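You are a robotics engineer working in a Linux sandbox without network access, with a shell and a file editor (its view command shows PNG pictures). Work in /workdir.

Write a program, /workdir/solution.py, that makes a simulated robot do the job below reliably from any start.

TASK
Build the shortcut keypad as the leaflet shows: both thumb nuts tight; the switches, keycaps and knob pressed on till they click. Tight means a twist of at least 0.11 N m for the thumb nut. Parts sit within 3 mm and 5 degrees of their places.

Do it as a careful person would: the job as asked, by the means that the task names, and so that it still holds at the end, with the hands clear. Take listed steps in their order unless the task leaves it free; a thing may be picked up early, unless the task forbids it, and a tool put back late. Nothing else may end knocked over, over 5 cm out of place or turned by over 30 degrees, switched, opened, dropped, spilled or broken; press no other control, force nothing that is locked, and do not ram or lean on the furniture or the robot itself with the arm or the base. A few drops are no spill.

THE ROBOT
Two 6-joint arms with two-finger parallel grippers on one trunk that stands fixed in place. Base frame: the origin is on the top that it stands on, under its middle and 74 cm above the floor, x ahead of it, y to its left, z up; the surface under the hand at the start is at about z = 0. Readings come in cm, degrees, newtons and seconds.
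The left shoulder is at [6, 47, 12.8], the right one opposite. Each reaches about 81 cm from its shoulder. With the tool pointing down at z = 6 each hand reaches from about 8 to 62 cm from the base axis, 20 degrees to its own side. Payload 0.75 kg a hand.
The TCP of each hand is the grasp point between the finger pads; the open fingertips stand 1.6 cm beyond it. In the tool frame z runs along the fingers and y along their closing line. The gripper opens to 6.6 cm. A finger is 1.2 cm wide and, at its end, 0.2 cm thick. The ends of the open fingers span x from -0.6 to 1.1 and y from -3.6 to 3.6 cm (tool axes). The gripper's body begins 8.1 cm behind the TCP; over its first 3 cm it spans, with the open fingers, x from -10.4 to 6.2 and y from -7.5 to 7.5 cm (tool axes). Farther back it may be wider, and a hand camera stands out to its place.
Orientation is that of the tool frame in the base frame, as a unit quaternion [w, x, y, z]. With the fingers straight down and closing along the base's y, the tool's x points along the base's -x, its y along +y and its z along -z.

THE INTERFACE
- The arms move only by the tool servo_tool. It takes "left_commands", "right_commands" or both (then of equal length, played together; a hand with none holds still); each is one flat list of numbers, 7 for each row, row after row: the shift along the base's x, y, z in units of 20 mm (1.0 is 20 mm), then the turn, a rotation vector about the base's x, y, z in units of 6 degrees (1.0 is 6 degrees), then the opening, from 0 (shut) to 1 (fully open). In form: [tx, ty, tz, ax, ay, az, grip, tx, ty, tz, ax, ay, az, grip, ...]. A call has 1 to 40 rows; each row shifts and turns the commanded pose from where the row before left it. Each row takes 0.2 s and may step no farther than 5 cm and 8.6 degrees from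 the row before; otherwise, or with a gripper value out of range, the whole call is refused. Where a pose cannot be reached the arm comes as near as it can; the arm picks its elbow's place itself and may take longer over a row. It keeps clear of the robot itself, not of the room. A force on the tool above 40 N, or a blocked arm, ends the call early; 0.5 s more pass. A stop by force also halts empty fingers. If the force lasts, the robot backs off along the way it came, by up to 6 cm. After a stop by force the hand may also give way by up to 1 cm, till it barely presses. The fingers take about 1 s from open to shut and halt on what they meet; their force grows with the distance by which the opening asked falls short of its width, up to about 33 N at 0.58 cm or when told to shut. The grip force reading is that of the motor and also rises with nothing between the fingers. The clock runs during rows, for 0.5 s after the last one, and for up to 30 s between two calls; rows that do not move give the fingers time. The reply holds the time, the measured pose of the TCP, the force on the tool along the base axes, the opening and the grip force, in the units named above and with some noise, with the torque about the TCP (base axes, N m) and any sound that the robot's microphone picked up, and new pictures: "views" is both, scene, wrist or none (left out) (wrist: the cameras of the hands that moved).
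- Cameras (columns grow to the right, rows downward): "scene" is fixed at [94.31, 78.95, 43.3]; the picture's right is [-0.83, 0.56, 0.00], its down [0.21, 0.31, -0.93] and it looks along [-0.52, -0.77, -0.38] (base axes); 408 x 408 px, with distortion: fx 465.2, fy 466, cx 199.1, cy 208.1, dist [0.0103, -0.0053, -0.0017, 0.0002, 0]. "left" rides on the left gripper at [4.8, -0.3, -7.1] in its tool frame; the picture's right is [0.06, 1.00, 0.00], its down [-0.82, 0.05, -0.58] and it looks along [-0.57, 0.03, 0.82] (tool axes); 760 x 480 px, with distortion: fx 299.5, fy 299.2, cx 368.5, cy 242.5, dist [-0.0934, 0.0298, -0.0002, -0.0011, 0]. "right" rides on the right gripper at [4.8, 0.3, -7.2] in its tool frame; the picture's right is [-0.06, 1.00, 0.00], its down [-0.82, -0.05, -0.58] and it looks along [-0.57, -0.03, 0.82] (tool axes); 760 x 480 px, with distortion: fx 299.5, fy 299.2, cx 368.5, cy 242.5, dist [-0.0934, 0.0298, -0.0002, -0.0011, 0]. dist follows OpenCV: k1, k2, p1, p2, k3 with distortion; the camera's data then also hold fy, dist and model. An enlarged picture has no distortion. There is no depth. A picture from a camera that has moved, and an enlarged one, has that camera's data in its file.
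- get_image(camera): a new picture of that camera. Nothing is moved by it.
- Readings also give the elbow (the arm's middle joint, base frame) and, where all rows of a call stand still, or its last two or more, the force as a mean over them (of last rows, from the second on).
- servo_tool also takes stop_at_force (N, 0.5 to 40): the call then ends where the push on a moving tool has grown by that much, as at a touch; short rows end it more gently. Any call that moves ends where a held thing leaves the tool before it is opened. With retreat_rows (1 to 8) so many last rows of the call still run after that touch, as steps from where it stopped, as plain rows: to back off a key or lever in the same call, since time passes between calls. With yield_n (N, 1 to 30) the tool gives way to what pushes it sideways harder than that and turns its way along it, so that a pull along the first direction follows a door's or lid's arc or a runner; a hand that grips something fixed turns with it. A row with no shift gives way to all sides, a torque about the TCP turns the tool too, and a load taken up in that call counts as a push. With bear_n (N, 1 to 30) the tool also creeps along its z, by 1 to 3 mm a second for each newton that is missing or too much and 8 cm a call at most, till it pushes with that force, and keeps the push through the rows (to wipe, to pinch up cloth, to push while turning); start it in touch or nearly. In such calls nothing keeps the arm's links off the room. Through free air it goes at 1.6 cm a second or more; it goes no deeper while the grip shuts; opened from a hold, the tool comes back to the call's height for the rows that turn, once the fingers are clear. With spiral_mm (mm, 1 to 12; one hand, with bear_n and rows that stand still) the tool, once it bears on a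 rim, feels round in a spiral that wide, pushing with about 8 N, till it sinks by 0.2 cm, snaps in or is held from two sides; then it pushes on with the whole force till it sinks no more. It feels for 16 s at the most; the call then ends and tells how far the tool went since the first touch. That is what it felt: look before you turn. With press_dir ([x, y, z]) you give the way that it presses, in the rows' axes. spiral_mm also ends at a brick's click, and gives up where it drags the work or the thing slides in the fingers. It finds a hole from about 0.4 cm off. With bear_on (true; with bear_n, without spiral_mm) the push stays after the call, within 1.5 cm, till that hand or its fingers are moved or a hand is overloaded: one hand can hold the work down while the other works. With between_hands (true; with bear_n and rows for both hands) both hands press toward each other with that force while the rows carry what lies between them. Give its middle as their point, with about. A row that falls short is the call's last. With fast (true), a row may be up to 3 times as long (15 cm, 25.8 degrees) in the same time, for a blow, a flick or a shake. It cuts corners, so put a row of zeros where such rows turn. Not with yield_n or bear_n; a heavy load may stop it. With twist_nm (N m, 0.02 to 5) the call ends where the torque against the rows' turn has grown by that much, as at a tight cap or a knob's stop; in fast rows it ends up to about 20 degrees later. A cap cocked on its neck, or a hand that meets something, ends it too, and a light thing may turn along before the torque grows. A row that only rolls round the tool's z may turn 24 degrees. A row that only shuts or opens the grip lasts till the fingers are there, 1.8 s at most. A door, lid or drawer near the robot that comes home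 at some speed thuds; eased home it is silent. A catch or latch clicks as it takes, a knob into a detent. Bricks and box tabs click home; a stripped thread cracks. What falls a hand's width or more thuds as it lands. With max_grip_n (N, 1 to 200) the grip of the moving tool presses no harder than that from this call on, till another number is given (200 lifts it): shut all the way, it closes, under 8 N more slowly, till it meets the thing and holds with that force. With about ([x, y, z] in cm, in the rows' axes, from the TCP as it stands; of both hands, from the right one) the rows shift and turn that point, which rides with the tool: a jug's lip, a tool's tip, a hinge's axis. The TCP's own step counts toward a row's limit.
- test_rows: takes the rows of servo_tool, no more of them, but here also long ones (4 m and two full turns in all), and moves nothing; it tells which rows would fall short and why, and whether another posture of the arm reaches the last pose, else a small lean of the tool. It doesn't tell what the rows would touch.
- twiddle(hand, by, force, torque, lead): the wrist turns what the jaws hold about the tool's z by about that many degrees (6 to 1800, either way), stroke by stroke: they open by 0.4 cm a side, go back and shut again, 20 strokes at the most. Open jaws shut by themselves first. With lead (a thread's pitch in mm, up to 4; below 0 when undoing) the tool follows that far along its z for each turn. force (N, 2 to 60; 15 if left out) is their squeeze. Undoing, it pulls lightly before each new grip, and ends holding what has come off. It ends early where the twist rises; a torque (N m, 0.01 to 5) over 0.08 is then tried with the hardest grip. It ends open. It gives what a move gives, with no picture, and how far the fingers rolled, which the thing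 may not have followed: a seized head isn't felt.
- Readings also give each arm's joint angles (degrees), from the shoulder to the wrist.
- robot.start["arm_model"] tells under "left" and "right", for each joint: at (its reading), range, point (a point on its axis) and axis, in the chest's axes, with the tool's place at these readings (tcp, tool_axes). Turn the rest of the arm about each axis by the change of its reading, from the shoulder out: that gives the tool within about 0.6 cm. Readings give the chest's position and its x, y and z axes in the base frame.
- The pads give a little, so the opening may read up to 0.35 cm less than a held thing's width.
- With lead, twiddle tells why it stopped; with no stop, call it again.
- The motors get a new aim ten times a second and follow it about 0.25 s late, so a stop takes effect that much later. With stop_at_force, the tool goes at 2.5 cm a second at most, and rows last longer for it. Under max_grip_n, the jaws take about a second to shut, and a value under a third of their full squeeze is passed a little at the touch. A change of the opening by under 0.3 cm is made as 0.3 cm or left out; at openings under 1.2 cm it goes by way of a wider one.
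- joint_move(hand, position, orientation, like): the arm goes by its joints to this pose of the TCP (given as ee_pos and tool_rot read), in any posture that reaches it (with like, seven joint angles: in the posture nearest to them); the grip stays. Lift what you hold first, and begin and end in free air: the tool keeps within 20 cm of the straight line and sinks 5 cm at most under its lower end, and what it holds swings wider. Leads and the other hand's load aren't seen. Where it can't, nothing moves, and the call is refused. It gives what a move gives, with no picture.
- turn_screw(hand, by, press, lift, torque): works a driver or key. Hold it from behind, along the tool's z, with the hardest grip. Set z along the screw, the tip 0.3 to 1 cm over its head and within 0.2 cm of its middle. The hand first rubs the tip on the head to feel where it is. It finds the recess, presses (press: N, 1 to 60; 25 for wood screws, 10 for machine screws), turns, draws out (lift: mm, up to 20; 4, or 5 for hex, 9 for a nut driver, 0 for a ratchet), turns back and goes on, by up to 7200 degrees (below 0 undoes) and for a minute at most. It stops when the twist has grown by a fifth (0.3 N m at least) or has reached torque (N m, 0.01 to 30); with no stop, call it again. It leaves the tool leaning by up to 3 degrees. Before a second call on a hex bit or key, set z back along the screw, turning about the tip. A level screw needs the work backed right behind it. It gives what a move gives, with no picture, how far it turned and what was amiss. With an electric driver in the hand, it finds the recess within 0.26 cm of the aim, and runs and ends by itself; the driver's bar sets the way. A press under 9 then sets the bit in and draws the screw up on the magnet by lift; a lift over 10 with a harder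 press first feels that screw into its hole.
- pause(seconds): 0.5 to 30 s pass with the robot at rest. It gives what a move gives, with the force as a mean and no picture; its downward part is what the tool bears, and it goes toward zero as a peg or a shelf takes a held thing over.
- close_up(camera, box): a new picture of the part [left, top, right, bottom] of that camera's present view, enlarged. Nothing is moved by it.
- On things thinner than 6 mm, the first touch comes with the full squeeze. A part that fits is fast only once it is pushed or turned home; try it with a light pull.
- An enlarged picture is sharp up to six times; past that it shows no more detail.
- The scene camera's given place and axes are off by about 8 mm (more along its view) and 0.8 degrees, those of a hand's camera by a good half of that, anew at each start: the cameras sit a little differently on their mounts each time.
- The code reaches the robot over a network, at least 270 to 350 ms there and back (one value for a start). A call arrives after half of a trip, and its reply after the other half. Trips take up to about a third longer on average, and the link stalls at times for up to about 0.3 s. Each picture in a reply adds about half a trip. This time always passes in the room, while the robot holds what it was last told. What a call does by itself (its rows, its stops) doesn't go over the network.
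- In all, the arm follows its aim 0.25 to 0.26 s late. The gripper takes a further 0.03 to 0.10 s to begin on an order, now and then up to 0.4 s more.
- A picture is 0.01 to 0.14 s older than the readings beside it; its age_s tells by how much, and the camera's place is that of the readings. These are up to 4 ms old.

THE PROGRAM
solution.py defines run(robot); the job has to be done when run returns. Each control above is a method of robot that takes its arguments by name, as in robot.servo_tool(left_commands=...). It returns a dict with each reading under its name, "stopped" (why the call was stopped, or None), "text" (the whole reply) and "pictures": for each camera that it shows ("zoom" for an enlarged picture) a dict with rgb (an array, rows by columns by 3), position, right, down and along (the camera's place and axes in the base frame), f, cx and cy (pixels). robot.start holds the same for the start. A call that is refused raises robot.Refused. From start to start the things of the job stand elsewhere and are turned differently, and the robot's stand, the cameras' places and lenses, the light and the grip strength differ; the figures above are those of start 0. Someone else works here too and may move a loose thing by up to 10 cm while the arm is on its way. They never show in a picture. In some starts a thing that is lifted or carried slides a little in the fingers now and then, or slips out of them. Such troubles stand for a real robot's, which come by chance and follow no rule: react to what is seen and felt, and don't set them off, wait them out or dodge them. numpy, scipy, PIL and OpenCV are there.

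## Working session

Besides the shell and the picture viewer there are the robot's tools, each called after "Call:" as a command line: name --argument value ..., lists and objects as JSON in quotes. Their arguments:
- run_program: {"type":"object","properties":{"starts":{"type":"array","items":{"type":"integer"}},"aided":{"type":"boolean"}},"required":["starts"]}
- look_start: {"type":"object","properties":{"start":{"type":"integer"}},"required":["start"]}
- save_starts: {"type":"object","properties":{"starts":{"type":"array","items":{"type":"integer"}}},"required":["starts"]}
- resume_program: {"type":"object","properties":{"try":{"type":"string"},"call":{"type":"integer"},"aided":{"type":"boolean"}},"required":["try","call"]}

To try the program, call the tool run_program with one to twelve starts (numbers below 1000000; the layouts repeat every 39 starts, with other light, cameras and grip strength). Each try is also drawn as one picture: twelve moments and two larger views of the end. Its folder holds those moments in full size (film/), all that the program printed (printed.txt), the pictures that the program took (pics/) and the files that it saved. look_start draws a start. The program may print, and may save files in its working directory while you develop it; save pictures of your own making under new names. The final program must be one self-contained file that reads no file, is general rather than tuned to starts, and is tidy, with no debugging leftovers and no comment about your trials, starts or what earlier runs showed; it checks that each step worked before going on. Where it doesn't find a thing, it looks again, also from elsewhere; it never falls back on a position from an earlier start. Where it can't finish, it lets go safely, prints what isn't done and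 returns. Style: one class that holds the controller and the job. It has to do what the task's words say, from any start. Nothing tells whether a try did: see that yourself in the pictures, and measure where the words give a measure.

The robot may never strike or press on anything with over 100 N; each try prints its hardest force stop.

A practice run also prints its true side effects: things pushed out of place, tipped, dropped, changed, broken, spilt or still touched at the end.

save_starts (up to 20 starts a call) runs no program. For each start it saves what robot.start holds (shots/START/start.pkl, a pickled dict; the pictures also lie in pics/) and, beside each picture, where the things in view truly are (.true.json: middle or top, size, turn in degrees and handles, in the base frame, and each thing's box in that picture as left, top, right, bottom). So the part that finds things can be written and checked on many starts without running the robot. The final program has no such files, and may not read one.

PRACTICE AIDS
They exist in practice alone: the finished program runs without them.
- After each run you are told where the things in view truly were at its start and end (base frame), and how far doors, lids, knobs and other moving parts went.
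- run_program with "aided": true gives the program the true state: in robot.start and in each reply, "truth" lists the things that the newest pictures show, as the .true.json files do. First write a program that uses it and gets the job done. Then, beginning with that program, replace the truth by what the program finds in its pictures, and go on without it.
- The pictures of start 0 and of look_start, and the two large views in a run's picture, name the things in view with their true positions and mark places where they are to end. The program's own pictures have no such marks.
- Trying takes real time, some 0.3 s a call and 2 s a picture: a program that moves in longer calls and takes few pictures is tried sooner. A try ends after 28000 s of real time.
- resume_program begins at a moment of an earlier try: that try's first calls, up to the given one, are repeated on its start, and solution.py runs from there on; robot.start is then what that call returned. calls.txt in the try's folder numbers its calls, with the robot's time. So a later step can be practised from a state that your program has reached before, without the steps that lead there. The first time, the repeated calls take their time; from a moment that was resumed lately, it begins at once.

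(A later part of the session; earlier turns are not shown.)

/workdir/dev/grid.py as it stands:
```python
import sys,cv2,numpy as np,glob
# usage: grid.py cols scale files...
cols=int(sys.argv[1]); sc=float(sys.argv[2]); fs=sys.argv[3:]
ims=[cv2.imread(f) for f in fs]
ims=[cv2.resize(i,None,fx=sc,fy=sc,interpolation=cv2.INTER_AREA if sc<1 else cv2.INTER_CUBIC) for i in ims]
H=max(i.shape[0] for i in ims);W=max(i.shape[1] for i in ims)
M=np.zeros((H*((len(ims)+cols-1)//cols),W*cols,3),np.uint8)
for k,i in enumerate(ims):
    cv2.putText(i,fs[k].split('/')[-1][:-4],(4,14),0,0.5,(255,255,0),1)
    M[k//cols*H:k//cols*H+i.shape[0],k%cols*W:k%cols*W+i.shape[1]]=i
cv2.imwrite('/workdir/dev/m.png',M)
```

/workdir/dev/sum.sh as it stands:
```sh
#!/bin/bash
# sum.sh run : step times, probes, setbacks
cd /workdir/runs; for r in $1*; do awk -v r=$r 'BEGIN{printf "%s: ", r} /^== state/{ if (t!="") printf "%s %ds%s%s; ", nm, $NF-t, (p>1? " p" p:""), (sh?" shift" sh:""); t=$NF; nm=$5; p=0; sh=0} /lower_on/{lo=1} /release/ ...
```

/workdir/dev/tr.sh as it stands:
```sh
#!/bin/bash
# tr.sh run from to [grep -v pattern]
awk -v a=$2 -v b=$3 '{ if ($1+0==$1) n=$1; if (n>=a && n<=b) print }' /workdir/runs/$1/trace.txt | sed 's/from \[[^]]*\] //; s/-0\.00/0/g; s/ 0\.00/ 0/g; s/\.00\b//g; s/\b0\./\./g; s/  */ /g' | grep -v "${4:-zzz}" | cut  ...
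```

```bash
cd /workdir; cat src/c_vision.py src/d_layout.py; dev/sum.sh 030
```

```text
# ---------------------------------------------------------------- pictures

HUES = dict(purple=(268, 30, 0.37), green=(140, 35, 0.37), red=(0, 17, 0.5), yellow=(47, 14, 0.7), blue=(200, 25, 0.4),
            orange=(26, 12, 0.75), brass=(40, 22, 0.75))


def view_of(picture):
    rgb = cv2.GaussianBlur(picture['rgb'].astype(np.float32) / 255, (0, 0), 0.7)
    lens = np.array([[picture['f'], 0, picture['cx']], [0, picture.get('fy', picture['f']), picture['cy']], [0, 0, 1]])
    axes = Rotation.from_matrix(np.transpose([picture['right'], picture['down'], picture['along']])).as_matrix()
    return Record(rgb=rgb, hsv=cv2.cvtColor(rgb, cv2.COLOR_RGB2HSV), lens=lens, size=np.array(rgb.shape[1::-1]), maps={}, blockers=[],
                  dist=np.array(picture.get('dist', np.zeros(5)), float), pose=pose(picture['position'], axes))


def likeness(paint, hsv):
    """Grows by about one from the surroundings to a surface of this paint."""
    hue, saturation, value = np.moveaxis(hsv, -1, 0)
    if paint in HUES:
        middle, span, vivid = HUES[paint]
        return (np.clip(2.5 - 1.5 * np.abs(wrap(hue - middle)) / span, 0, 1)
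                * np.clip((saturation - 0.22) / (vivid - 0.22), 0, 1) * np.clip(value / 0.06 - 1, 0, 1))
    if paint == 'dark':
        return -1.4 * np.log(value + 0.03)
    if paint == 'grey':
        return np.clip((0.36 - saturation) / 0.15, 0, 1) * np.clip(value / 0.1 - 1, 0, 1)
    return 2 * np.log(value * (1 - saturation) + 0.05)


def paint_map(view, paint):
    if paint not in view.maps:
        view.maps[paint] = likeness(paint, view.hsv).astype(np.float32)
    return view.maps[paint]


def project(view, points):
    """Pixels of points given in the camera's frame."""
    x, y = (points[:, :2] / np.maximum(points[:, 2:], 0.3)).T
    k1, k2, p1, p2, k3 = view.dist
    r = np.minimum(x * x + y * y, 4)
    scale = 1 + r * (k1 + r * (k2 + r * k3))
    bent = np.c_[x * scale + 2 * p1 * x * y + p2 * (r + 2 * x * x), y * scale + p1 * (r + 2 * y * y) + 2 * p2 * x * y]
    return bent * np.diag(view.lens)[:2] + view.lens[:2, 2]


def rays(view, pixels):
    pixels = np.asarray(pixels, float).reshape(-1, 1, 2)
    plain = cv2.undistortPointsIter(pixels, view.lens, view.dist, None, None, (cv2.TERM_CRITERIA_COUNT, 12, 0))[:, 0]
    return np.c_[plain, np.ones(len(plain))]


def in_frame(view, pixels, border=4):
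    return (pixels > border).all(-1) & (pixels < view.size - 1 - border).all(-1)


def lookup(image, pixels):
    pixels = pixels.astype(np.float32)
    return cv2.remap(image, pixels[..., 0], pixels[..., 1], cv2.INTER_LINEAR, borderMode=cv2.BORDER_REPLICATE)


def first_hits(directions, bodies):
    """Depth, body number and paint of the first solid that each ray from the camera meets."""
    depth, owner = np.full(len(directions), np.inf), np.full(len(directions), -1)
    paint = np.full(len(directions), '', 'U8')
    for index, (shape, place) in enumerate(bodies):
        local, eye = directions @ place[:3, :3], inv(place)[:3, 3]
        for piece in shape:
            if piece.planes is not None:
                slope = piece.planes[:, :3] @ local.T + 1e-12
                reach = -(piece.planes[:, :3] @ eye + piece.planes[:, 3])[:, None] / slope
                enter, leave = np.where(slope < 0, reach, 0).max(0), np.where(slope > 0, reach, np.inf).min(0)
                surface = leave if piece.hollow else enter
                hit = (enter < leave) & (surface < depth)
                depth[hit], owner[hit], paint[hit] = surface[hit], index, piece.paint
    return depth, owner, paint


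def outline(view, bodies, others, spacing=5.0):
    """Points along the visible edges of some bodies, with their pixels and outward normals in the picture."""
    parts = []
    for index, (shape, place) in enumerate(bodies):
        eye = inv(place)[:3, 3]
        for piece in shape:
            start, end, first, second, inner = piece.edges.transpose(1, 0, 2)
            front = [((eye - start) * normal).sum(1) > 0 for normal in (first, second)]
            crease = front[0] & front[1] & piece.creases & ((first * second).sum(1) < 0.95)
            use = (front[0] != front[1]) | crease
            start, end, inner = (carry(place, points[use]) for points in (start, end, inner))
            count = np.clip(norm(project(view, start) - project(view, end), axis=1) / spacing, 1, 80).astype(int)
            k = np.repeat(np.arange(len(start)), count)
            share = (np.arange(len(k)) - np.repeat(np.cumsum(count) - count, count) + 0.5) / count[k]
            parts.append((start[k] + share[:, None] * (end - start)[k], (end - start)[k], inner[k], crease[use][k],
                          *(np.full(len(k), value) for value in (index, piece.planes is None, piece.paint))))
    columns = [np.concatenate(column) for column in zip(*parts)]
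    shown = (columns[0][:, 2] > 1) & in_frame(view, project(view, columns[0]))
    if not shown.any():
        return None
    point, along, inner, crease, owner, marked, paint = (column[shown] for column in columns)
    at = project(view, point)
    tangent = project(view, point + 1e-3 * along) - at
    normal = tangent[:, ::-1] * (1, -1) / (norm(tangent, axis=1, keepdims=True) + 1e-12)
    normal *= np.sign(((at - project(view, point + 1e-3 * (inner - point))) * normal).sum(1))[:, None]
    hits = first_hits(rays(view, np.vstack([at - 2.5 * normal, at, at + 3 * normal])), [*bodies, *others])
    depth, whose, seen = (hit.reshape(3, -1) for hit in hits)
    free = depth > point[:, 2] - 0.05
    keep = free[1] & (whose[0] == owner) & (free[2] | (whose[2] == owner))
    keep &= crease | marked | ((seen[0] == paint) & (seen[2] != paint))
    if not (keep & ~crease).any():
        return None
    return Record(point=point[keep], at=at[keep], normal=normal[keep], paint=paint[keep], crease=crease[keep])


def painted(view, samples, pixels):
    found = np.zeros(pixels.shape[:-1], np.float32)
    for paint in set(samples.paint):
        rows = samples.paint == paint
        found[rows] = lookup(paint_map(view, paint), pixels[rows])
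    return found


def best_shift(view, samples, reach):
    """The shift of a whole outline that best puts its paints inside it and other colours outside."""
    grid = np.arange(-20, 21) * reach / 20
    shifts = np.stack(np.meshgrid(grid, grid), -1).reshape(-1, 2)
    at, gap = samples.at[:, None] + shifts, (2 + reach / 12) * samples.normal[:, None]
    score = np.clip(painted(view, samples, at - gap) - painted(view, samples, at + gap), -1, 1)[~samples.crease].mean(0)
    score = cv2.GaussianBlur(score.reshape(41, 41), (0, 0), 1).ravel()
    return shifts[np.argmax(score - 0.04 * (shifts ** 2).sum(1) / reach ** 2)]


def edge_offsets(view, samples, reach):
    """For each outline point: how far along its normal the picture shows a fitting edge, and how clearly."""
    steps = np.arange(-reach - 2.5, reach + 2.51, 0.5)
    at = samples.at[:, None] + steps[:, None] * samples.normal[:, None]
    aside = 1.5 * samples.normal[:, None, ::-1] * (1, -1)
    rgb = sum(lookup(view.rgb, at + k * aside) for k in (-1, 0, 1)) / 3
    like = painted(view, samples, at)
    slope = norm(rgb[:, 6:-2] - rgb[:, 2:-6], axis=2)
    middle = slope[:, 1:-1]
    drop = np.where(samples.crease[:, None], 0.5 * (reach < 5), np.minimum(like[:, :-10] - like[:, 10:], 1))
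    peaks = (middle >= slope[:, :-2]) & (middle > slope[:, 2:])
    score = np.sqrt(middle) * drop * peaks * (1 - 0.5 * (steps[5:-5] / reach) ** 2)
    best, rows = score.argmax(1), np.arange(len(score))
    before, peak, after = (slope[rows, best + k] for k in range(3))
    offset = steps[5 + best] + 0.25 * np.clip((before - after) / (before - 2 * peak + after - 1e-9), -1, 1)
    return offset, np.clip(score[rows, best] / 0.2, 0, 1) * (score[rows, best] > 0.04)


def fit(view, group, guess, spread, others=(), search=0, reaches=(12, 8, 5, 3, 2.5, 2), prior=None):
    """Lays a rigid group of (shape, place) onto the picture's edges; all poses are in the camera's frame.

    spread tells how far the prior may be off, in cm and degrees along the group's axes. The result's share is the
    part of the outline that the picture confirms.
    """
    prior = guess if prior is None else prior
    stiffness = np.diag(1 / np.r_[spread[:3], np.radians(spread[3:])] ** 2)
    place = guess
    for reach in (0,) * bool(search) + tuple(reaches):
        samples = outline(view, [(shape, place @ at) for shape, at in group], others)
        if samples is None:
            return Record(pose=guess, share=0.0, count=0, samples=None)
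        if reach:
            offset, trust = edge_offsets(view, samples, reach)
        else:
            offset, trust = samples.normal @ best_shift(view, samples, search), np.ones(len(samples.at))
        goal, local = samples.at + offset[:, None] * samples.normal, carry(inv(place), samples.point)
        scale, softening = (max(reach / 3, 0.6), 2 if reach < 5 else 1) if reach else (4, 0)

        def miss(frame):
            return ((project(view, carry(frame, local)) - goal) * samples.normal).sum(1)

        for _ in range(4):
            errors = miss(place)
            slopes = np.transpose([(miss(stepped(place, change)) - errors) / 1e-4 for change in np.eye(6) * 1e-4])
            weight = trust / (1 + (errors / scale) ** 2) ** softening / (2 * scale) ** 2
            curvature = slopes.T * weight @ slopes + stiffness
            pull = slopes.T @ (weight * errors) + stiffness @ between(prior, place)
            place = stepped(place, -np.linalg.solve(curvature, pull))
    samples.good = (trust > 0) & (np.abs(miss(place)) < 1.2)
    return Record(pose=place, share=samples.good[~samples.crease].mean(), count=int(samples.good.sum()), samples=samples,
                  doubt=np.sqrt(np.diag(inv(curvature))))


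def clear_of_fingers(view):
    """A picture that is 1 wherever the camera sees past its own fingers."""
    if 'clear' not in view.maps:
        clear = np.ones(view.size[::-1], np.float32)
        for shape, place in view.blockers:
            for piece in shape:
                points = carry(place, np.linspace(piece.points[:, None], piece.points, 8).reshape(-1, 3))
                pixels = project(view, points[(norm(points[:, :2], axis=1) < 2 * points[:, 2])])
                if len(pixels):
                    cv2.fillConvexPoly(clear, cv2.convexHull(pixels.astype(np.int32)), 0)
        view.maps['clear'] = clear
    return view.maps['clear']


def scan(view, group, middle, radius, yaws, step):
    """Slides a group's outline over a level patch of the room. Gives the few places that suit it best."""
    to_camera, rows = inv(view.pose), []
    grid = np.stack(np.meshgrid(*[np.arange(-7, 8) * step] * 2, [0]), -1).reshape(-1, 3)
    count = np.ceil(radius / step / 15 - 0.5)
    for tile in product(*[np.arange(-count, count + 1) * 15 * step] * 2, [0]):
        for yaw in yaws:
            centre = np.add(middle, tile)
            samples = outline(view, [(shape, to_camera @ flat(*centre, yaw) @ at) for shape, at in group], [], 4)
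            if samples is None:
                continue
            use = np.flatnonzero(~samples.crease)
            use = use[::len(use) // 70 + 1]
            probes, normal = Record(paint=samples.paint[use]), samples.normal[use, None]
            points = samples.point[use, None] + grid @ to_camera[:3, :3].T
            at = project(view, points.reshape(-1, 3)).reshape(len(use), -1, 2)
            gap = normal * (1.5 + np.abs(((at - samples.at[use, None]) * normal).sum(2)).max(1) / 18)[:, None, None]
            seen = lookup(clear_of_fingers(view), at + gap) * lookup(clear_of_fingers(view), at - gap) * in_frame(view, at)
            contrast = np.clip(painted(view, probes, at - gap) - painted(view, probes, at + gap), -1, 1)
            score = (contrast * seen).sum(0) / np.maximum(seen.sum(0), max(0.7 * len(use), 20))
            rows.append(np.c_[score, centre + grid, np.full(len(grid), yaw)])
    rows, spots = np.vstack([np.zeros((0, 5)), *rows]), []
    rows = rows[(rows[:, 0] > 0.12) & (norm(rows[:, 1:4] - middle, axis=1) < radius)]
    while len(rows) and len(spots) < 7:
        best = rows[rows[:, 0].argmax()]
        spots.append(flat(*best[1:]))
        rows = rows[norm(rows[:, 1:3] - best[1:3], axis=1) > 6 * step]
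    return spots
# ---------------------------------------------------------------- room on the bench (for one pose or arrays of them)

REACH = 59.3
HAND_BALLS = np.array([(0.3, 3.4, 1.3, 0.5), (0.3, -3.4, 1.3, 0.5), (0, 3.5, -4, 2.5), (0, -3.5, -4, 2.5), (0, 5.5, -10, 2.5),
                       (0, -5.5, -10, 2.5), (-8, 0, -10, 3.2), (4.5, 0, -9.5, 2.8), (0, 0, -HAND_LENGTH, 4)])
BENCH_TURNS = np.arange(-90, 46, 7.5)
CASE_RIM = np.array([(x, y, 0) for x in np.linspace(-10.2, 10.2, 13) for y in (-2.7, 2.7)])


def spread_out(frames, points):
    return points @ np.swapaxes(frames[..., :3, :3], -1, -2) + frames[..., None, :3, 3]


def off_leaflet(leaflet, points):
    """How far points lie outside the leaflet, whose frame is at the left end of its front edge."""
    x, y, z = np.moveaxis(carry(inv(leaflet), points), -1, 0)
    outside = np.stack([np.abs(x + 21) - 21, np.maximum(0.454 * z - 0.891 * y, np.maximum(z - 26.5, y - 19.3))])
    return norm(np.maximum(outside, 0), axis=0) + np.minimum(outside.max(0), 0)


def off_tray(tray, points):
    outside = np.abs(carry(inv(tray), points)[..., :2]) - (10.8, 9.8)
    return norm(np.maximum(outside, 0), axis=-1) + np.minimum(outside.max(-1), 0) - 1.2


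def leeway(shoulder, leaflet, tools):
    """What an arm has to spare at these tool poses: the least of its reach, its wrist's roll and its gap to the leaflet."""
    balls = spread_out(tools, HAND_BALLS[:, :3])
    wrist = balls[..., -1, :] - shoulder
    waist, rise, _ = arm_angles(wrist)
    outward = UPPER_ARM[0] * np.cos(rise) + UPPER_ARM[2] * np.sin(rise)
    elbow = np.stack([outward * np.cos(waist), outward * np.sin(waist),
                      UPPER_ARM[2] * np.cos(rise) - UPPER_ARM[0] * np.sin(rise)], -1)
    links = shoulder + np.concatenate([np.linspace(0.6 * elbow, elbow, 3, axis=-2), np.linspace(elbow, wrist, 6, axis=-2)], -2)
    roll = wrap(np.degrees(np.arctan2(-tools[..., 0, 1], tools[..., 1, 1]) - waist))
    gap = np.minimum(off_leaflet(leaflet, links).min(-1) - 3.5, (off_leaflet(leaflet, balls) - HAND_BALLS[:, 3]).min(-1))
    return np.min([REACH - norm(wrist, axis=-1), (ROLL_LIMIT - np.abs(roll)) / 3, 1.5 * gap], 0)


def bench_grid(leaflet):
    """Places for the case, in rows along the leaflet's front edge."""
    along, across = np.arange(-48.0, 26), np.arange(-36, 16, 0.5)
    places = np.tile([flat(yaw=angle) for angle in BENCH_TURNS], (len(along), len(across), 1, 1, 1))
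    places[..., 0, 3], places[..., 1, 3] = along[:, None, None], across[:, None]
    return leaflet @ places


def travel_costs(toll, start):
    """The least sum of tolls from one cell of a grid to each other cell."""
    costs = np.full(toll.shape, np.inf)
    costs[start] = 0
    while True:
        better = np.minimum(costs, minimum_filter(costs, 3, mode='nearest') + toll)
        if (better == costs).all():
            return costs
        costs = better


def way_to(costs, cell):
    """The cells from the start of travel_costs to a cell, as straight as the costs allow."""
    cells, origin = [np.array(cell)], np.argwhere(costs == 0)[0]
    while costs[tuple(cells[-1])] > 0:
        near = np.clip(cells[-1] + list(product((-1, 0, 1), repeat=3)), 0, np.array(costs.shape) - 1)
        cells.append(near[np.argmin(costs[tuple(near.T)] + 0.02 * norm(near - origin, axis=1))])
    return tuple(np.transpose(cells[::-1]))


030_start0: weight 112s shift1; board 138s p7; plate 126s p7; [S@274] [S@288] nut 308s p3; [S@397] nut 395s shift1; switch 86s shift1; switch 60s; switch 54s p2; switch 51s; red 74s; yellow 65s; green 79s; blue 76s; knob 157s p9; 
030_start13: weight 76s; board 52s; plate 60s; [S@173] [S@196] nut 417s p3 shift2; [S@339] [S@353] [S@376] [S@398] [S@420] [S@443] nut 340s; 
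030_start16: weight 78s shift1; board 52s; plate 60s; [S@183] [S@203] [S@240] nut 438s shift2; [S@331] [S@358] [S@380] [S@403] [S@426] [S@450] nut 387s shift1; 
030_start2: [S@44] [S@56] [S@69] [S@81] [S@93] [S@105] weight 215s shift1; 
030_start35: [S@45] [S@59] weight 144s shift1; board 59s p2; plate 52s; nut 233s p2; [S@349] nut 384s shift2; switch 76s shift1; switch 68s p2; switch 67s; switch 59s p3; red 58s; yellow 71s; green 80s; blue 49s; knob 92s p2; 
030_start4: weight 69s; board 69s p2; plate 92s p4; nut 268s shift1; [S@331] [S@344] [S@357] [S@370] [S@383] [S@396] nut 301s; 
```

```bash
cd /workdir; W=190 dev/tr.sh 030_start0 255 292; echo; W=190 dev/tr.sh 030_start0 388 400
```

```text
 255 544.7 clasp nut 2.35 F [-1.9, 2.1, .1]
 256 546.8 > mv l [39.87 12.75 4.34 .29 .21 104.42] err [.01 -.01 .18 .02 -.16 0] F [1.0, -1.8, 12.5] sp 5.0
 257 551.7 > roll 300 300.0 [39.68 12.78 4.42 .45 .37 164.41] twist .073 F [-.3, -.3, 11.5] op 2.32 {(8.6, .5): np.float64(597.6)}
 258 553.2 stroke_for left (8.60,.50) -> (104.50,300)
 259 556.7 > roll -300 -299.3 [39.76 12.80 3.99 .57 .41 103.68] twist -.025 F [-.5, .2, 2.8] op 3.62 {(8.6, .5): np.float64(897.6)}
 260 556.7 . fit case+plate+nut [40.20 4.20 .03 .06 .06 89.08] share .79 n 114 true [40.6, 4.5, 1.6] 91.0 0 d [-.40 -.30]
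 260 556.7 . level [40.20 4.20 0 0 0 89.08] twist [-2.37 1.22 3.30] lift .05
 261 560.5 > st l [39.82 12.88 4.50 0 0 104.50] True (-1.0 -.5 -.3 -.1) F [-1.1, 1.8, -1.5] sp 5.3
 262 562.0 clasp nut 2.26 F [-1.0, 2.7, -1.1]
 263 564.0 > mv l [39.76 12.89 4.29 .39 .17 104.42] err [.02 -.03 .18 0 0 -.16] F [2.2, -2.6, 10.9] sp 5.1
 264 567.5 > roll 300 298.7 [39.63 12.83 4.36 .40 .21 165.46] twist .078 F [-1.4, 1.7, 10.2] op 2.23 {(8.6, .5): np.float64(897.6)}
 265 569.0 stroke_for left (8.60,.50) -> (104.71,300)
 266 572.4 > roll -300 -299.2 [39.64 12.81 3.89 .54 .19 103.68] twist 01 F [1.5, -3.9, 4.2] op 3.6 {(8.6, .5): np.float64(1196.3000000000002)}
 267 572.4 . fit case+plate+nut [40.58 4.35 -.04 .23 -1.42 89.40] share .81 n 114 true [40.9, 4.6, 1.6] 92.0 0 d [-.32 -.25]
 267 572.4 . level [40.48 4.33 0 0 0 89.40] twist [-3.53 2.08 3.31] lift .08
 268 576.3 > st l [40.05 13.01 4.50 0 0 104.71] True (.1 -.8 -1.1 -.1) F [1.9, -1.1, -.6] sp 5.3
 269 577.7 clasp nut 2.38 F [3.8, -4.1, .9]
 270 579.8 > mv l [40.05 12.92 4.19 .02 .26 104.59] err [0 0 .18 -.07 -.09 0] F [1.7, -1.2, 13.6] sp 5.0
 271 583.6 > roll 300 298.9 [39.99 12.87 4.24 -.22 .17 165.82] twist .078 F [-4.1, 4.2, 6.7] op 2.35 {(8.6, .5): np.float64(1196.3000000000002)}
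 272 585.1 stroke_for left (8.60,.50) -> (105.01,300)
 273 588.6 > roll -300 -299.9 [39.92 12.97 3.66 .31 .47 104.26] twist -.019 F [-2.6, 3.0, 1.4] op 3.57 {(8.6, .5): np.float64(1495.2000000000003)}
 274 588.6 . fit case+plate+nut [40.59 4.33 0 0 0 89.23] share .02 n 3 true [48.9, 4.3, 1.6] 118.0 0 d [-8.31 .03]
 274 588.6 . fit case+plate+nut [41.33 4.84 .02 .04 -.01 86.48] share .05 n 7 true [48.9, 4.3, 1.6] 118.0 0 d [-7.57 .54]
Setback with the thumb nut: the case is not where it was expected.
 274 588.6 recover
 275 592.0 > mv l [39.92 12.97 10 .31 .47 104.26] err [-.17 .18 -.11 .16 .03 -.09] F [-3.8, 5.2, -2.4] sp 5.6
 276 600.1 > mv l [37.85 11.54 16.60 0 0 -70] err [-.05 .10 .01 -.11 .02 -.17] F [-3.4, 3.8, -3.7] sp 6.0
 277 600.1 . fit case+plate [47.25 6.25 -.02 .94 .04 116.39] share .57 n 148 true [48.9, 4.3, 1.6] 118.0 0 d [-1.65 1.95]
 277 600.1 . fit case+plate [44.76 11.25 .06 .38 0 116.30] share .44 n 125 true [48.9, 4.3, 1.6] 118.0 0 d [-4.14 6.95]
 277 600.1 . fit case+plate [49.37 1.96 -.08 .66 -.14 116.23] share .54 n 113 true [48.9, 4.3, 1.6] 118.0 0 d [.47 -2.34]
 277 600.1 . fit case+plate [48.38 4.03 -.14 1.32 .16 116.53] share .90 n 206 true [48.9, 4.3, 1.6] 118.0 0 d [-.52 -.27]
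 277 600.1 . fit case+plate [47.25 6.25 -.02 1.01 .05 116.41] share .57 n 148 true [48.9, 4.3, 1.6] 118.0 0 d [-1.65 1.95]
 277 600.1 . fit case+plate [47.24 6.26 -.01 1.07 .06 116.43] share .56 n 147 true [48.9, 4.3, 1.6] 118.0 0 d [-1.66 1.96]
 277 600.1 . fit case+plate [48.38 4.03 -.14 1.16 .16 116.49] share .88 n 205 true [48.9, 4.3, 1.6] 118.0 0 d [-.52 -.27]
 277 600.1 . level [48.42 3.69 0 0 0 116.49] twist [-4.21 1.13 3.27] lift .03
 277 600.1 find_large left case .. [40.48 4.33 0 0 0 89.40] -70 -> [48.42 3.69 0 0 0 116.49]
 277 600.1 bring_case 1
 277 600.1 screw_on (8.60,.50)
 277 600.1 stroke_for left (8.60,.50) -> (106.79,300)
 278 613.8 > mv l [44.12 11.24 8.10 0 0 106.79] err [-.05 -.01 -.31 .21 .16 .37] F [-5.4, 5.4, -2.5] sp 2.8
 279 613.8 . fit case+plate+nut [48.60 3.74 .02 -.33 -.05 116.66] share .88 n 106 true [48.9, 4.3, 1.6] 118.0 0 d [-.30 -.56]
 279 613.8 . level [48.60 3.78 0 0 0 116.66] twist [-3.99 1.39 3.28] lift .06
 280 616.8 stroke_for left (8.60,.50) -> (106.97,300)
 281 616.8 . fit case+plate+nut [48.53 3.75 .01 0 -.01 116.19] share .88 n 105 true [48.9, 4.3, 1.6] 118.0 0 d [-.37 -.55]
 281 616.8 . level [48.53 3.75 0 0 0 116.19] twist [-3.99 1.40 3.28] lift .05
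 282 621.0 > st l [44.26 11.33 4.50 0 0 106.97] True (.7 -.5 -.1 .1) F [-5.0, 5.1, -3.3] sp 2.4
 283 622.5 clasp nut 2.38 F [5.7, -3.7, .5]
 284 624.5 > mv l [44.36 11.29 4.31 -.06 -.24 107.02] err [0 -.01 .18 -.06 -.09 0] F [2.2, -2.9, 13.3] sp 2.4
 285 628.4 > roll 300 299.3 [44.38 11.28 4.37 -.22 -.49 167.65] twist .031 F [-6.6, 6.4, 3.7] op 2.38 {(8.6, .5): np.float64(1495.2000000000003)}
 286 629.9 stroke_for left (8.60,.50) -> (106.97,300)
 287 633.4 > roll -300 -299.4 [44.26 11.42 3.73 .33 -.26 106.28] twist .025 F [-5.6, 4.5, -.5] op 3.57 {(8.6, .5): np.float64(1794.5000000000002)}
 288 633.4 . fit case+plate+nut [48.06 3.56 0 0 -.02 116.71] share .04 n 5 true [52.5, 2.1, 1.6] 114.0 0 d [-4.44 1.46]
 288 633.4 . fit case+plate+nut [51.33 3.15 .01 -.70 1.43 111.70] share .44 n 74 true [52.5, 2.1, 1.6] 114.0 0 d [-1.17 1.05]
Setback with the thumb nut: the case is not where it was expected.
 288 633.4 recover
 289 638.1 > mv l [44.26 11.42 10 .33 -.26 106.28] err [.09 .06 -.37 .31 .05 -.01] F [1.9, -1.7, -1.3] sp 2.9
 290 646.4 > mv l [44.20 15.66 16.60 0 0 -70] err [-.12 -.09 -.01 -.46 -.12 .06] F [5.7, -4.2, 2.0] sp 4.5
 291 646.4 . fit case+plate [52.05 1.67 .06 .18 .56 112.86] share .80 n 137 true [52.5, 2.1, 1.6] 114.0 0 d [-.45 -.43]
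 291 646.4 . fit case+plate [47 12.19 -.21 1.25 .86 118.67] share .11 n 24 true [52.5, 2.1, 1.6] 114.0 0 d [-5.50 10.09]
 291 646.4 . fit case+plate [54.11 -3.18 .13 -.66 -.53 112.66] share .37 n 55 true [52.5, 2.1, 1.6] 114.0 0 d [1.61 -5.28]
 291 646.4 . fit case+plate [52.05 1.67 .06 .15 .62 112.86] share .80 n 137 true [52.5, 2.1, 1.6] 114.0 0 d [-.45 -.43]
 291 646.4 . fit case+plate [52.05 1.67 .07 .15 .69 112.87] share .80 n 137 true [52.5, 2.1, 1.6] 114.0 0 d [-.45 -.43]
 291 646.4 . fit case+plate [52.03 1.68 .09 .10 1 112.88] share .80 n 143 true [52.5, 2.1, 1.6] 114.0 0 d [-.47 -.42]
 291 646.4 . fit case+plate [52.06 1.67 .06 .23 .32 112.86] share .80 n 138 true [52.5, 2.1, 1.6] 114.0 0 d [-.44 -.43]
 291 646.4 . level [52.16 1.60 0 0 0 112.86] twist [-3.98 1 3.27] lift -.10
 291 646.4 find_large left case .. [48.53 3.75 0 0 0 116.19] -70 -> [52.16 1.60 0 0 0 112.86]
 291 646.4 bring_case 1
 291 646.4 screw_on (8.60,.50)
 291 646.4 stroke_for left (8.60,.50) -> (108.36,130)
 292 659.7 > mv l [48.33 9.41 8.10 0 0 108.36] err [-.06 -.01 -.29 .27 -.29 -.05] F [.7, -1.7, -.1] sp .7

 388 827.4 . fit case+plate+jaws [37.64 17.56 .03 -.18 .95 91.78] share .73 n 192 true [37.5, 17.9, 1.6] 94.0 0 d [.14 -.34]
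 388 827.4 . level [37.77 17.59 0 0 0 91.78] twist [-2.64 .66 3.27] lift .20
 389 830.6 stroke_for left (-8.60,.50) -> (99.69,300)
 390 830.6 . fit case+plate+jaws [37.77 17.59 -.01 .05 .02 91.77] share .75 n 196 true [37.5, 17.9, 1.6] 94.0 0 d [.27 -.31]
 390 830.6 . level [37.77 17.59 0 0 0 91.77] twist [-2.66 .61 3.27] lift .21
 391 834.9 > st l [37.53 9.05 4.50 0 0 99.69] True (-.4 -.4 .4 -.1) F [-1.6, 3.1, -2.5] sp 2.9
 392 836.4 clasp nut 2.35 F [-1.3, .2, .6]
 393 838.5 > mv l [37.50 9.01 4.35 .05 -.14 99.59] err [0 -.01 .18 0 0 0] F [-1.4, 1.3, 10.3] sp 2.8
 394 842.0 > roll 300 299.1 [37.45 8.97 4.45 -.03 -.10 160.54] twist .032 F [-1.7, 1.4, 9.3] op 2.35 {(8.6, .5): np.float64(2185.4999999999995), (-8.6, .5): .0}
 395 843.4 stroke_for left (-8.60,.50) -> (99.68,300)
 396 846.9 > roll -300 -299.2 [37.85 9.40 4.05 .66 -.09 99.10] twist -.044 F [2.0, -.2, 4.6] op 3.54 {(8.6, .5): np.float64(2185.4999999999995), (-8.6, .5): np.float64(299.1)}
 397 846.9 . fit case+plate+jaws [37.92 17.64 .04 -.04 .05 90.82] share .10 n 32 true [34.0, 19.4, 1.6] 93.0 0 d [3.92 -1.76]
 397 846.9 . fit case+plate+jaws [37.86 19.33 -.01 -.09 -.01 90.09] share .16 n 42 true [34.0, 19.4, 1.6] 93.0 0 d [3.86 -.07]
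Setback with the thumb nut: the case is not where it was expected.
 397 846.9 recover
 398 850.4 > mv l [37.85 9.40 10 .66 -.09 99.10] err [-.03 -.06 -.17 -.01 .16 0] F [3.0, -3.7, .8] sp 4.7
 399 858.4 > mv l [37.04 19.60 16.39 18.79 6.84 -70] err [.08 -.06 .13 -.22 .19 .14] F [1.2, -.6, -1.1] sp 6.8
 400 858.4 . fit case+plate+jaws [34.06 19.09 .22 -.40 1.56 91.51] share .94 n 197 true [34.0, 19.4, 1.6] 93.0 0 d [.06 -.31]
 400 858.4 . fit case+plate+jaws [34.17 16.73 .31 -.12 .29 91.48] share .67 n 139 true [34.0, 19.4, 1.6] 93.0 0 d [.17 -2.67]
 400 858.4 . fit case+plate+jaws [33.90 27.18 .26 -.36 .15 91.54] share .58 n 102 true [34.0, 19.4, 1.6] 93.0 0 d [-.10 7.78]
 400 858.4 . fit case+plate+jaws [33.74 33.18 .21 -.38 .06 91.59] share .51 n 60 true [34.0, 19.4, 1.6] 93.0 0 d [-.26 13.78]
 400 858.4 . fit case+plate+jaws [34.07 19.09 .22 -.40 1.40 91.51] share .94 n 197 true [34.0, 19.4, 1.6] 93.0 0 d [.07 -.31]
 400 858.4 . level [34.47 19.21 0 0 0 91.51] twist [-1.46 -.22 3.26] lift .06
 400 858.4 find_large left case .. [37.77 17.59 0 0 0 91.77] -70 -> [34.47 19.21 0 0 0 91.51]
 400 858.4 bring_case 2
 400 858.4 screw_on (-8.60,.50)
 400 858.4 stroke_for left (-8.60,.50) -> (57.77,120)
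```

```bash
cd /workdir; W=190 dev/tr.sh 030_start16 305 360
```

```text
 305 671.7 > roll 15 14.7 [40.15 3.40 4.49 -.27 -.07 9.35] twist .219 F [1.4, -2.8, 4.0] op 2.23 {(8.6, .5): np.float64(2171.6999999999994)}
 306 672.7 > roll 4 3.7 [40.15 3.39 4.49 -.37 -.12 5.43] twist .249 F [.3, -1.6, 2.6] op 2.23 {(8.6, .5): np.float64(2186.399999999999)}
 308 676.8 > mv l [40.09 3.55 8.25 .21 .18 4.18] err [-.02 .10 -.03 .23 .25 -.22] F [3.3, -5.5, .0] sp 1.9
 309 676.8 . fit case+plate [37.83 -4.72 -.05 .40 -.21 74.47] share .24 n 87 true [38.2, -4.4, 1.6] 72.0 0 d [-.37 -.32]
 309 676.8 . fit nut [39.98 3.55 2.25 .01 -.33 76.36] share .85 n 23 true [40.5, 4.0, 3.0] 72.0 0 d [-.52 -.45]
 309 676.8 is_seated left nut [8.60 .50 0 0 0 0] 2.30 -> True
== state 309 before nut 4 t 676.8
 309 676.8 bring_case 2
 309 676.8 screw_on (-8.60,.50)
 309 676.8 start_nut (-8.60,.50) -1.80
 309 676.8 find_part left nut
 310 684.2 > mv l [51.47 16.67 16.39 -20 0 90] err [.04 .03 .28 .04 -.33 -.10] F [9.1, -3.7, 3.9] sp 3.5
 311 684.2 . fit tray [51.07 18.95 .38 .37 1.45 89.73] share .99 n 163 true [51.5, 19.0, .6] 90.0 0 d [-.43 -.05]
 311 684.2 . level [51.48 18.85 0 0 0 89.73] twist [3.91 2.37 -3.11] lift -.78
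 311 684.2 . fit nut [56.72 11.78 .38 -.04 -.12 89.73] share 1 n 26 true [56.7, 12.0, 1.1] 90.0 0 d [.02 -.22]
 311 684.2 . fit nut [50.94 11.80 .43 -.02 .01 89.73] share .31 n 8 true [56.7, 12.0, 1.1] 90.0 0 d [-5.76 -.20]
 311 684.2 . fit nut [51.06 16.37 .45 -.01 .02 89.73] share .35 n 9 true [56.7, 12.0, 1.1] 90.0 0 d [-5.64 4.37]
 311 684.2 . fit nut [51.02 20.77 .43 .01 .01 89.73] share .35 n 9 true [56.7, 12.0, 1.1] 90.0 0 d [-5.68 8.77]
 311 684.2 spot_part view nut [51.48 18.85 .45] 22 -> [56.71 11.79 .45 0 0 89.73]
 311 684.2 choose_grasp left nut [56.71 11.79 .45 0 0 89.73] ([38.27 -6.75 3 0 0 76.36],[38.27 -6.75 6 0 0 76.36]) -> [.98 0 1.78 0 25 0]
 311 684.2 pick left nut [56.71 11.79 .45 0 0 89.73] [.98 0 1.78 0 25 0]
 312 688.1 > mv l [56.71 12.77 7.23 -25 .12 89.73] err [-.12 .10 .08 .14 .13 -.17] F [-7.6, 2.5, -2.1] sp 1.0
 313 688.1 . fit tray [51.59 18.95 .07 .01 0 90.06] share .99 n 123 true [51.5, 19.0, .6] 90.0 0 d [.09 -.05]
 313 688.1 . level [51.59 18.95 0 0 0 90.06] twist [3.90 2.36 -3.11] lift -.85
 313 688.1 . fit nut [56.82 11.94 .46 0 0 89.73] share 1 n 24 true [56.7, 12.0, 1.1] 90.0 0 d [.12 -.06]
 314 690.8 > mv l [56.82 12.91 4.23 -25 .12 89.73] err [.14 .07 .09 .05 -.02 .19] F [-3.3, 1.7, -2.1] sp 1.5
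 315 690.8 . fit nut [56.88 11.93 .46 0 .01 89.73] share .71 n 17 true [56.7, 12.0, 1.1] 90.0 0 d [.18 -.07]
 317 695.6 > st l [56.88 12.91 2.23 -25 .12 89.73] True (-.2 .7 -2.7 .2) (-.6 1.0 -.6 .0) F [-8.7, 2.9, -1.2] sp 1.8
 318 697.0 clasp nut 2.39 F [3.5, -1.8, .5]
 319 699.4 > mv l [56.88 12.91 6.73 -25 .12 89.73] err [-.02 .10 -.16 .13 .03 .02] F [-10.2, 4.9, -3.3] sp 1.0 load z 4.79
 320 699.4 . held nut True share .54 n 15 moved [0 0 -.01 -.02 -.01 0] at [56.85 11.98 4.78 .08 -.29 89.61] true [56.7, 12.0, 5.4] 90.0 0 d [.15 -.02]
 321 705.2 > mv l [38.53 -5.75 6.78 -24.20 6.12 76.56] err [-.05 .10 .28 -.24 -.01 .01] F [-.6, -.4, .4] sp 1.6 load z 5.29
 322 705.2 . held nut False share .39 n 11 moved [0 0 0 -.01 -.01 0] at [38.23 -6.66 5.29 -.24 -.01 76.37] true [38.3, -6.3, 5.7] 77.0 0 d [-.07 -.36]
 322 705.2 . held nut True share .52 n 17 moved [-.03 0 .20 .03 -.34 0] at [38.22 -6.69 5.49 .10 -.06 76.37] true [38.3, -6.3, 5.7] 77.0 0 d [-.08 -.39]
 322 705.2 . fit case+plate+jaws [38.15 -4.69 .17 .10 .50 71.65] share .93 n 203 true [38.2, -4.4, 1.6] 72.0 0 d [-.05 -.29]
 322 705.2 . level [38.21 -4.70 0 0 0 71.65] twist [4.28 2.03 -3.09] lift -1.02
 322 705.2 set_down left [37.64 -6.41 2.30 0 0 71.65]
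 323 708.2 > mv l [37.99 -5.39 4.57 -23.94 8.17 71.84] err [-.11 .04 -.35 .15 .26 -.01] F [2.7, -4.1, -2.3] sp 2.1 load z 2.65
 323 708.2 > st l [37.99 -5.39 4.37 -23.94 8.17 71.84] True F [2.7, -4.1, -2.3] sp 2.1
 324 710.2 > mv l [37.99 -5.39 3.72 -23.94 8.17 71.84] err [.03 -.17 .45 -.69 -.15 .09] F [1.3, -1.5, 9.6] sp 1.7 load z 2.61
 324 710.2 release left 4
 326 714.1 > mv l [37.96 -5.49 7.89 -24.48 7.95 71.94] err [.04 .04 .10 -.20 -.13 -.06] F [4.6, -4.5, .0] sp 1.6
 327 720.5 > mv l [42.33 36 16.60 0 0 0] err [.22 .07 .75 -.63 -1.09 -.15] F [.8, -.2, 1.2] sp 14.5
 328 724.9 > mv r [37.75 -6.10 9.40 0 0 71.65] err [.05 .11 -.27 .18 .29 -.13] F [-1.9, -3.7, -2.3] sp 2.2
 329 724.9 . fit case+plate+jaws [38.18 -4.40 .04 -.30 .75 71.08] share .97 n 235 true [38.2, -4.4, 1.6] 72.0 0 d [-.02 0]
 329 724.9 . level [38.30 -4.35 0 0 0 71.08] twist [-.42 -.32 -2.38] lift -.02
 329 724.9 pick right nut [37.71 -6.05 2.30 0 0 71.08] [.33 0 2.10 0 0 0]
 330 727.5 > mv r [37.82 -5.74 9.40 0 0 71.08] err [-.04 .05 -.01 -.25 .01 -.04] F [-2.3, -4.0, -.5] sp 2.0
 331 727.5 . fit case+plate+jaws [38.29 -4.38 -.01 -.05 0 71.04] share .98 n 219 true [38.2, -4.4, 1.6] 72.0 0 d [.09 .02]
 331 727.5 . level [38.29 -4.37 0 0 0 71.04] twist [-.39 -.36 -2.38] lift -.01
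 331 727.5 . fit nut [37.82 -5.94 2.31 -.01 -.07 71.08] share .46 n 12 true [37.7, -6.1, 3.0] 72.0 0 d [.12 .16]
Setback with the thumb nut: the thumb nut is not where it was expected.
 331 727.5 recover
 332 730.1 > mv r [37.78 -5.69 10 -.19 .01 71.03] err [.04 .03 .04 -.16 .03 .07] F [-6.1, -7.7, -3.1] sp 1.9
 332 730.1 bring_case 2
 332 730.1 shift_case left [5.31 0 2.12 0 18 0] (7, 4, 4) .30
 333 737.1 > mv r [42.33 -36 16.60 0 0 0] err [.08 .12 .15 -.04 0 .02] F [7.4, 2.6, 2.7] sp 14.5
 334 741.9 > mv l [40.02 .67 10.12 -17.03 5.84 71.08] err [-.08 .11 -.42 .26 .26 -.10] F [2.9, -3.0, 1.0] sp 2.7
 335 741.9 . fit case+plate+jaws [38.16 -4.83 -.13 -.22 .03 71.43] share .90 n 178 true [38.2, -4.4, 1.6] 72.0 0 d [-.04 -.43]
 335 741.9 . level [38.16 -4.79 0 0 0 71.43] twist [4.43 2.20 -3.10] lift -.87
 336 745.9 > mv l [39.85 .24 6.12 -17.06 5.73 71.43] err [-.01 .13 -.11 .22 .20 -.28] F [-2.2, 3.1, -1.4] sp 3.5
 337 745.9 . fit case+plate+jaws [38.20 -4.83 -.04 .09 -.04 71.68] share .92 n 187 true [38.2, -4.4, 1.6] 72.0 0 d [0 -.43]
 337 745.9 . level [38.19 -4.84 0 0 0 71.68] twist [4.34 2.14 -3.10] lift -.83
 338 748.7 > st l [39.86 .20 4.32 -17.09 5.66 71.68] True (-1.6 -.2 -1.1 -.0) F [-4.0, 4.0, -1.9] sp 2.8
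 339 751.0 > st l [39.86 .20 2.12 -17.09 5.66 71.68] True (.4 -.3 .1 .2) F [-2.3, 3.0, .1] sp 1.3
 340 752.9 clasp case 5.34 F [.8, .2, .7]
 340 752.9 > st l [39.80 .22 2.47 -17.20 5.58 72.08] True F [.8, .2, .7] sp 1.4
 341 755.6 > mv l [39.86 -4.71 2.47 -18.07 -.70 92.28] err [-.38 -.07 -.17 .16 .17 -.54] F [-1.2, -.5, .0] sp 2.1 load z .11
 342 757.6 > st l [39.86 -4.71 2.37 -18.07 -.70 92.28] True (-2.7 -.8 -1.2 -.4) F [-.9, 1.2, -1.0] sp 2.1
 343 759.6 > mv l [39.86 -4.71 2.07 -18.07 -.70 92.28] err [-.22 -.11 .13 -.33 .05 -.29] F [.6, -3.5, 10.6] sp 2.1 load z .06
 343 759.6 release left 6
 345 763.8 > mv l [39.88 -4.65 7.92 -17.91 -.85 92.74] err [.04 -.06 -.40 -.01 .06 .48] F [5.6, -7.5, 1.0] sp 1.0
 346 763.8 . fit case+plate+jaws [39.81 -10.12 .10 -.40 .03 91.83] share .88 n 181 true [40.0, -9.7, 1.6] 92.0 0 d [-.19 -.42]
 346 763.8 . level [39.81 -10.06 0 0 0 91.83] twist [4.58 2.46 -3.10] lift -.89
 346 763.8 screw_on (-8.60,.50)
 346 763.8 start_nut (-8.60,.50) 3
 346 763.8 find_part left nut
 347 773.8 > mv l [37.64 6.26 16.60 0 0 -90] err [.05 -.10 .08 .04 -.18 .30] F [8.6, -11.3, 3.4] sp 2.5
 348 773.8 . fit nut [38.78 -1.36 2.30 0 .01 89.73] share .60 n 12 true [39.2, -1.1, 3.0] 93.0 0 d [-.42 -.26]
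 348 773.8 . fit nut [39.49 -11.14 2.33 0 -.01 89.73] share .69 n 18 true [40.1, -11.5, 3.0] 93.0 0 d [-.61 .36]
 348 773.8 . fit nut [33.07 5.69 2.26 -.04 -.03 89.73] share .42 n 11 true [39.2, -1.1, 3.0] 93.0 0 d [-6.13 6.79]
 348 773.8 . fit nut [27.16 3.73 2.30 .01 .01 89.73] share .31 n 8 true [39.2, -1.1, 3.0] 93.0 0 d [-12.04 4.83]
 348 773.8 . fit nut [39.57 -11.97 2.04 -.05 -.01 89.73] share .46 n 12 true [40.1, -11.5, 3.0] 93.0 0 d [-.53 -.47]
 348 773.8 . fit nut [29.33 -9.85 2.31 -.01 -.02 89.73] share .35 n 9 true [40.1, -11.5, 3.0] 93.0 0 d [-10.77 1.65]
 348 773.8 spot_part view nut [37.64 -6.41 2.30] 15 -> [38.79 -1.36 2.30 0 0 89.73]
 348 773.8 choose_grasp left nut [38.79 -1.36 2.30 0 0 89.73] ([39.72 -7.07 3 0 0 91.83],[39.72 -7.07 6 0 0 91.83]) -> [.98 0 1.78 0 25 0]
 348 773.8 pick left nut [38.79 -1.36 2.30 0 0 89.73] [.98 0 1.78 0 25 0]
 349 781.5 > mv l [38.79 -.39 9.08 -25 .12 89.73] err [.09 .03 .20 -.28 -.14 -.01] F [4.8, -5.0, .8] sp 4.6
 350 781.5 . fit case+plate+jaws [40.21 -9.92 .09 .18 -.12 92.68] share 1 n 151 true [40.0, -9.7, 1.6] 92.0 0 d [.21 -.22]
 350 781.5 . level [40.19 -9.95 0 0 0 92.68] twist [4.38 2.37 -3.10] lift -1.01
 350 781.5 . fit nut [39.24 -1.43 2.33 0 .01 89.73] share 1 n 19 true [39.2, -1.1, 3.0] 93.0 0 d [.04 -.33]
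 351 784.5 > mv l [39.24 -.46 6.08 -25 .12 89.73] err [-.02 .22 .01 .19 .06 .40] F [-5.2, 6.0, -3.2] sp 3.1
 352 784.5 . fit case+plate+jaws [40.28 -9.95 -.07 -.02 -.05 92.94] share 1 n 140 true [40.0, -9.7, 1.6] 92.0 0 d [.28 -.25]
 352 784.5 . level [40.28 -9.95 0 0 0 92.94] twist [4.35 2.42 -3.11] lift -.93
 352 784.5 . fit nut [39.26 -1.43 2.27 0 0 89.73] share .88 n 15 true [39.2, -1.1, 3.0] 93.0 0 d [.06 -.33]
 353 787.3 > st l [39.27 -.45 4.08 -25 .12 89.73] True (-.2 .3 .8 -.1) F [3.0, -3.8, .2] sp 1.8
 354 788.9 clasp nut 2.37 F [3.7, -2.8, .2]
 355 791.4 > mv l [39.27 -.45 8.58 -25 .12 89.73] err [-.16 .06 -.58 .49 .24 -.12] F [-1.3, 2.2, -4.3] sp 4.9 load z 6.12
 356 791.4 . held nut True share .72 n 18 moved [-.08 -.02 0 .17 -.20 0] at [39.12 -1.46 6.12 .80 .57 89.83] true [39.1, -1.0, 6.8] 95.0 12 d [.02 -.46]
 357 795.1 > mv l [39.65 -5.97 6.87 -25.29 -1.02 91.54] err [.07 .17 -.37 .21 .05 .03] F [1.2, -.6, -3.4] sp 2.4 load z 4.63
 358 795.1 . held nut True share .56 n 14 moved [.02 0 .01 -.02 .06 0] at [39.78 -6.86 4.63 .15 .02 91.85] true [39.8, -6.4, 5.2] 99.0 7 d [-.02 -.46]
 358 795.1 . fit case+plate+jaws [41.36 -10.98 -.02 .03 .02 95.60] share .27 n 44 true [41.4, -14.6, 2.8] 97.0 7 d [-.04 3.62]
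Setback with the thumb nut: the case is not where it was expected.
 358 795.1 recover
 358 795.1 set_down left [39.26 -1.43 2.30 0 0 89.73]
 359 800.0 > mv l [39.24 -.36 4.87 -25.25 -.07 89.45] err [.11 0 .14 -.13 -.10 -.12] F [-.6, -.3, -2.8] sp 2.2 load z 3.14
 360 802.1 > st l [39.24 -.36 4.67 -25.25 -.07 89.45] True (-.3 -.1 1.1 .2) F [-6.3, 6.2, -3.6] sp 2.1
```

```bash
cd /workdir; python3 dev/grid.py 2 1.0 runs/030_start16/v0331.jpg runs/030_start13/v0339.jpg; W=190 dev/tr.sh 030_start13 330 356 "> mv\|level"
```

```text
 331 684.6 > st l [39.24 -4.83 4.57 -24.49 3.28 82.87] True (.7 .9 -.6 -.1) F [-6.0, 7.6, -2.5] sp 2.9
 332 686.6 release left 4
 337 701.4 . fit case+plate+jaws [39.84 -4.14 .03 -.59 .22 82.21] share .93 n 227 true [39.7, -3.5, 1.6] 83.0 0 d [.14 -.64]
 337 701.4 pick right nut [39.63 -5.83 2.30 0 0 82.21] [.33 0 2.10 0 0 0]
 339 704.1 . fit case+plate+jaws [39.92 -4 -.01 .02 .01 82.23] share 1 n 224 true [39.7, -3.5, 1.6] 83.0 0 d [.22 -.50]
 339 704.1 . fit nut [39.84 -5.69 2.32 0 .02 82.21] share .38 n 10 true [39.7, -5.4, 3.0] 83.0 0 d [.14 -.29]
Setback with the thumb nut: the thumb nut is not where it was expected.
 339 704.1 recover
 340 706.8 bring_case 2
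 340 706.8 screw_on (-8.60,.50)
 340 706.8 start_nut (-8.60,.50) -1.80
 340 706.8 find_part left nut
 343 717.0 . fit nut [40.46 4.41 2.30 0 .01 85.74] share 1 n 13 true [40.2, 5.1, 3.0] 74.0 0 d [.26 -.69]
 343 717.0 . fit nut [39.80 -6.21 2.33 -.01 .02 85.74] share .65 n 17 true [39.7, -5.4, 3.0] 83.0 0 d [.10 -.81]
 343 717.0 . fit nut [26.75 -3.45 2.33 0 -.03 85.74] share .48 n 10 true [39.7, -5.4, 3.0] 83.0 0 d [-12.95 1.95]
 343 717.0 spot_part view nut [39.12 -5.73 2.30] 15 -> [40.46 4.41 2.30 0 0 85.74]
 343 717.0 choose_grasp left nut [40.46 4.41 2.30 0 0 85.74] ([39.63 -5.83 3 0 0 82.21],[39.63 -5.83 6 0 0 82.21]) -> [.98 0 1.78 0 25 0]
 343 717.0 pick left nut [40.46 4.41 2.30 0 0 85.74] [.98 0 1.78 0 25 0]
 345 723.8 . fit case+plate+jaws [39.32 -3.81 .02 .08 .02 82.67] share 1 n 156 true [39.7, -3.5, 1.6] 83.0 0 d [-.38 -.31]
 345 723.8 . fit nut [39.86 4.71 2.33 0 -.02 85.74] share 1 n 16 true [40.2, 5.1, 3.0] 74.0 0 d [-.34 -.39]
 347 726.7 . fit case+plate+jaws [39.21 -3.88 .02 -.01 -.01 82.35] share 1 n 143 true [39.7, -3.5, 1.6] 83.0 0 d [-.49 -.38]
 347 726.7 . fit nut [39.81 4.67 2.35 .01 -.01 85.74] share 1 n 16 true [40.2, 5.1, 3.0] 74.0 0 d [-.39 -.43]
 348 729.6 > st l [39.88 5.65 4.08 -24.93 1.86 85.74] True (.0 -.6 .1 -.2) F [1.7, -3.3, .3] sp 3.9
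 349 731.2 clasp nut 2.33 F [3.3, -4.6, -.2]
 351 733.6 . held nut True share .62 n 16 moved [-.06 0 -.02 -.03 -.19 0] at [39.70 4.87 5.91 1.03 .80 85.94] true [40.1, 5.4, 6.6] 69.0 12 d [-.40 -.53]
 353 737.9 . held nut True share .73 n 19 moved [.03 .01 -.01 -.05 .08 0] at [39.76 -5.54 4.77 .37 -.08 82.59] true [40.2, -5.0, 5.5] 64.0 8 d [-.44 -.54]
 353 737.9 . fit case+plate+jaws [39.60 -5.39 .02 .09 -.05 81.33] share .12 n 21 true [38.3, -13.1, 3.0] 73.0 8 d [1.30 7.71]
Setback with the thumb nut: the case is not where it was expected.
 353 737.9 recover
 353 737.9 set_down left [39.81 4.67 2.30 0 0 85.74]
 355 745.1 > st l [39.89 5.60 4.63 -25.17 1.89 85.52] True (.0 -.2 .3 .1) F [-3.7, 4.3, -3.2] sp 4.3
 356 747.2 release left 4
```

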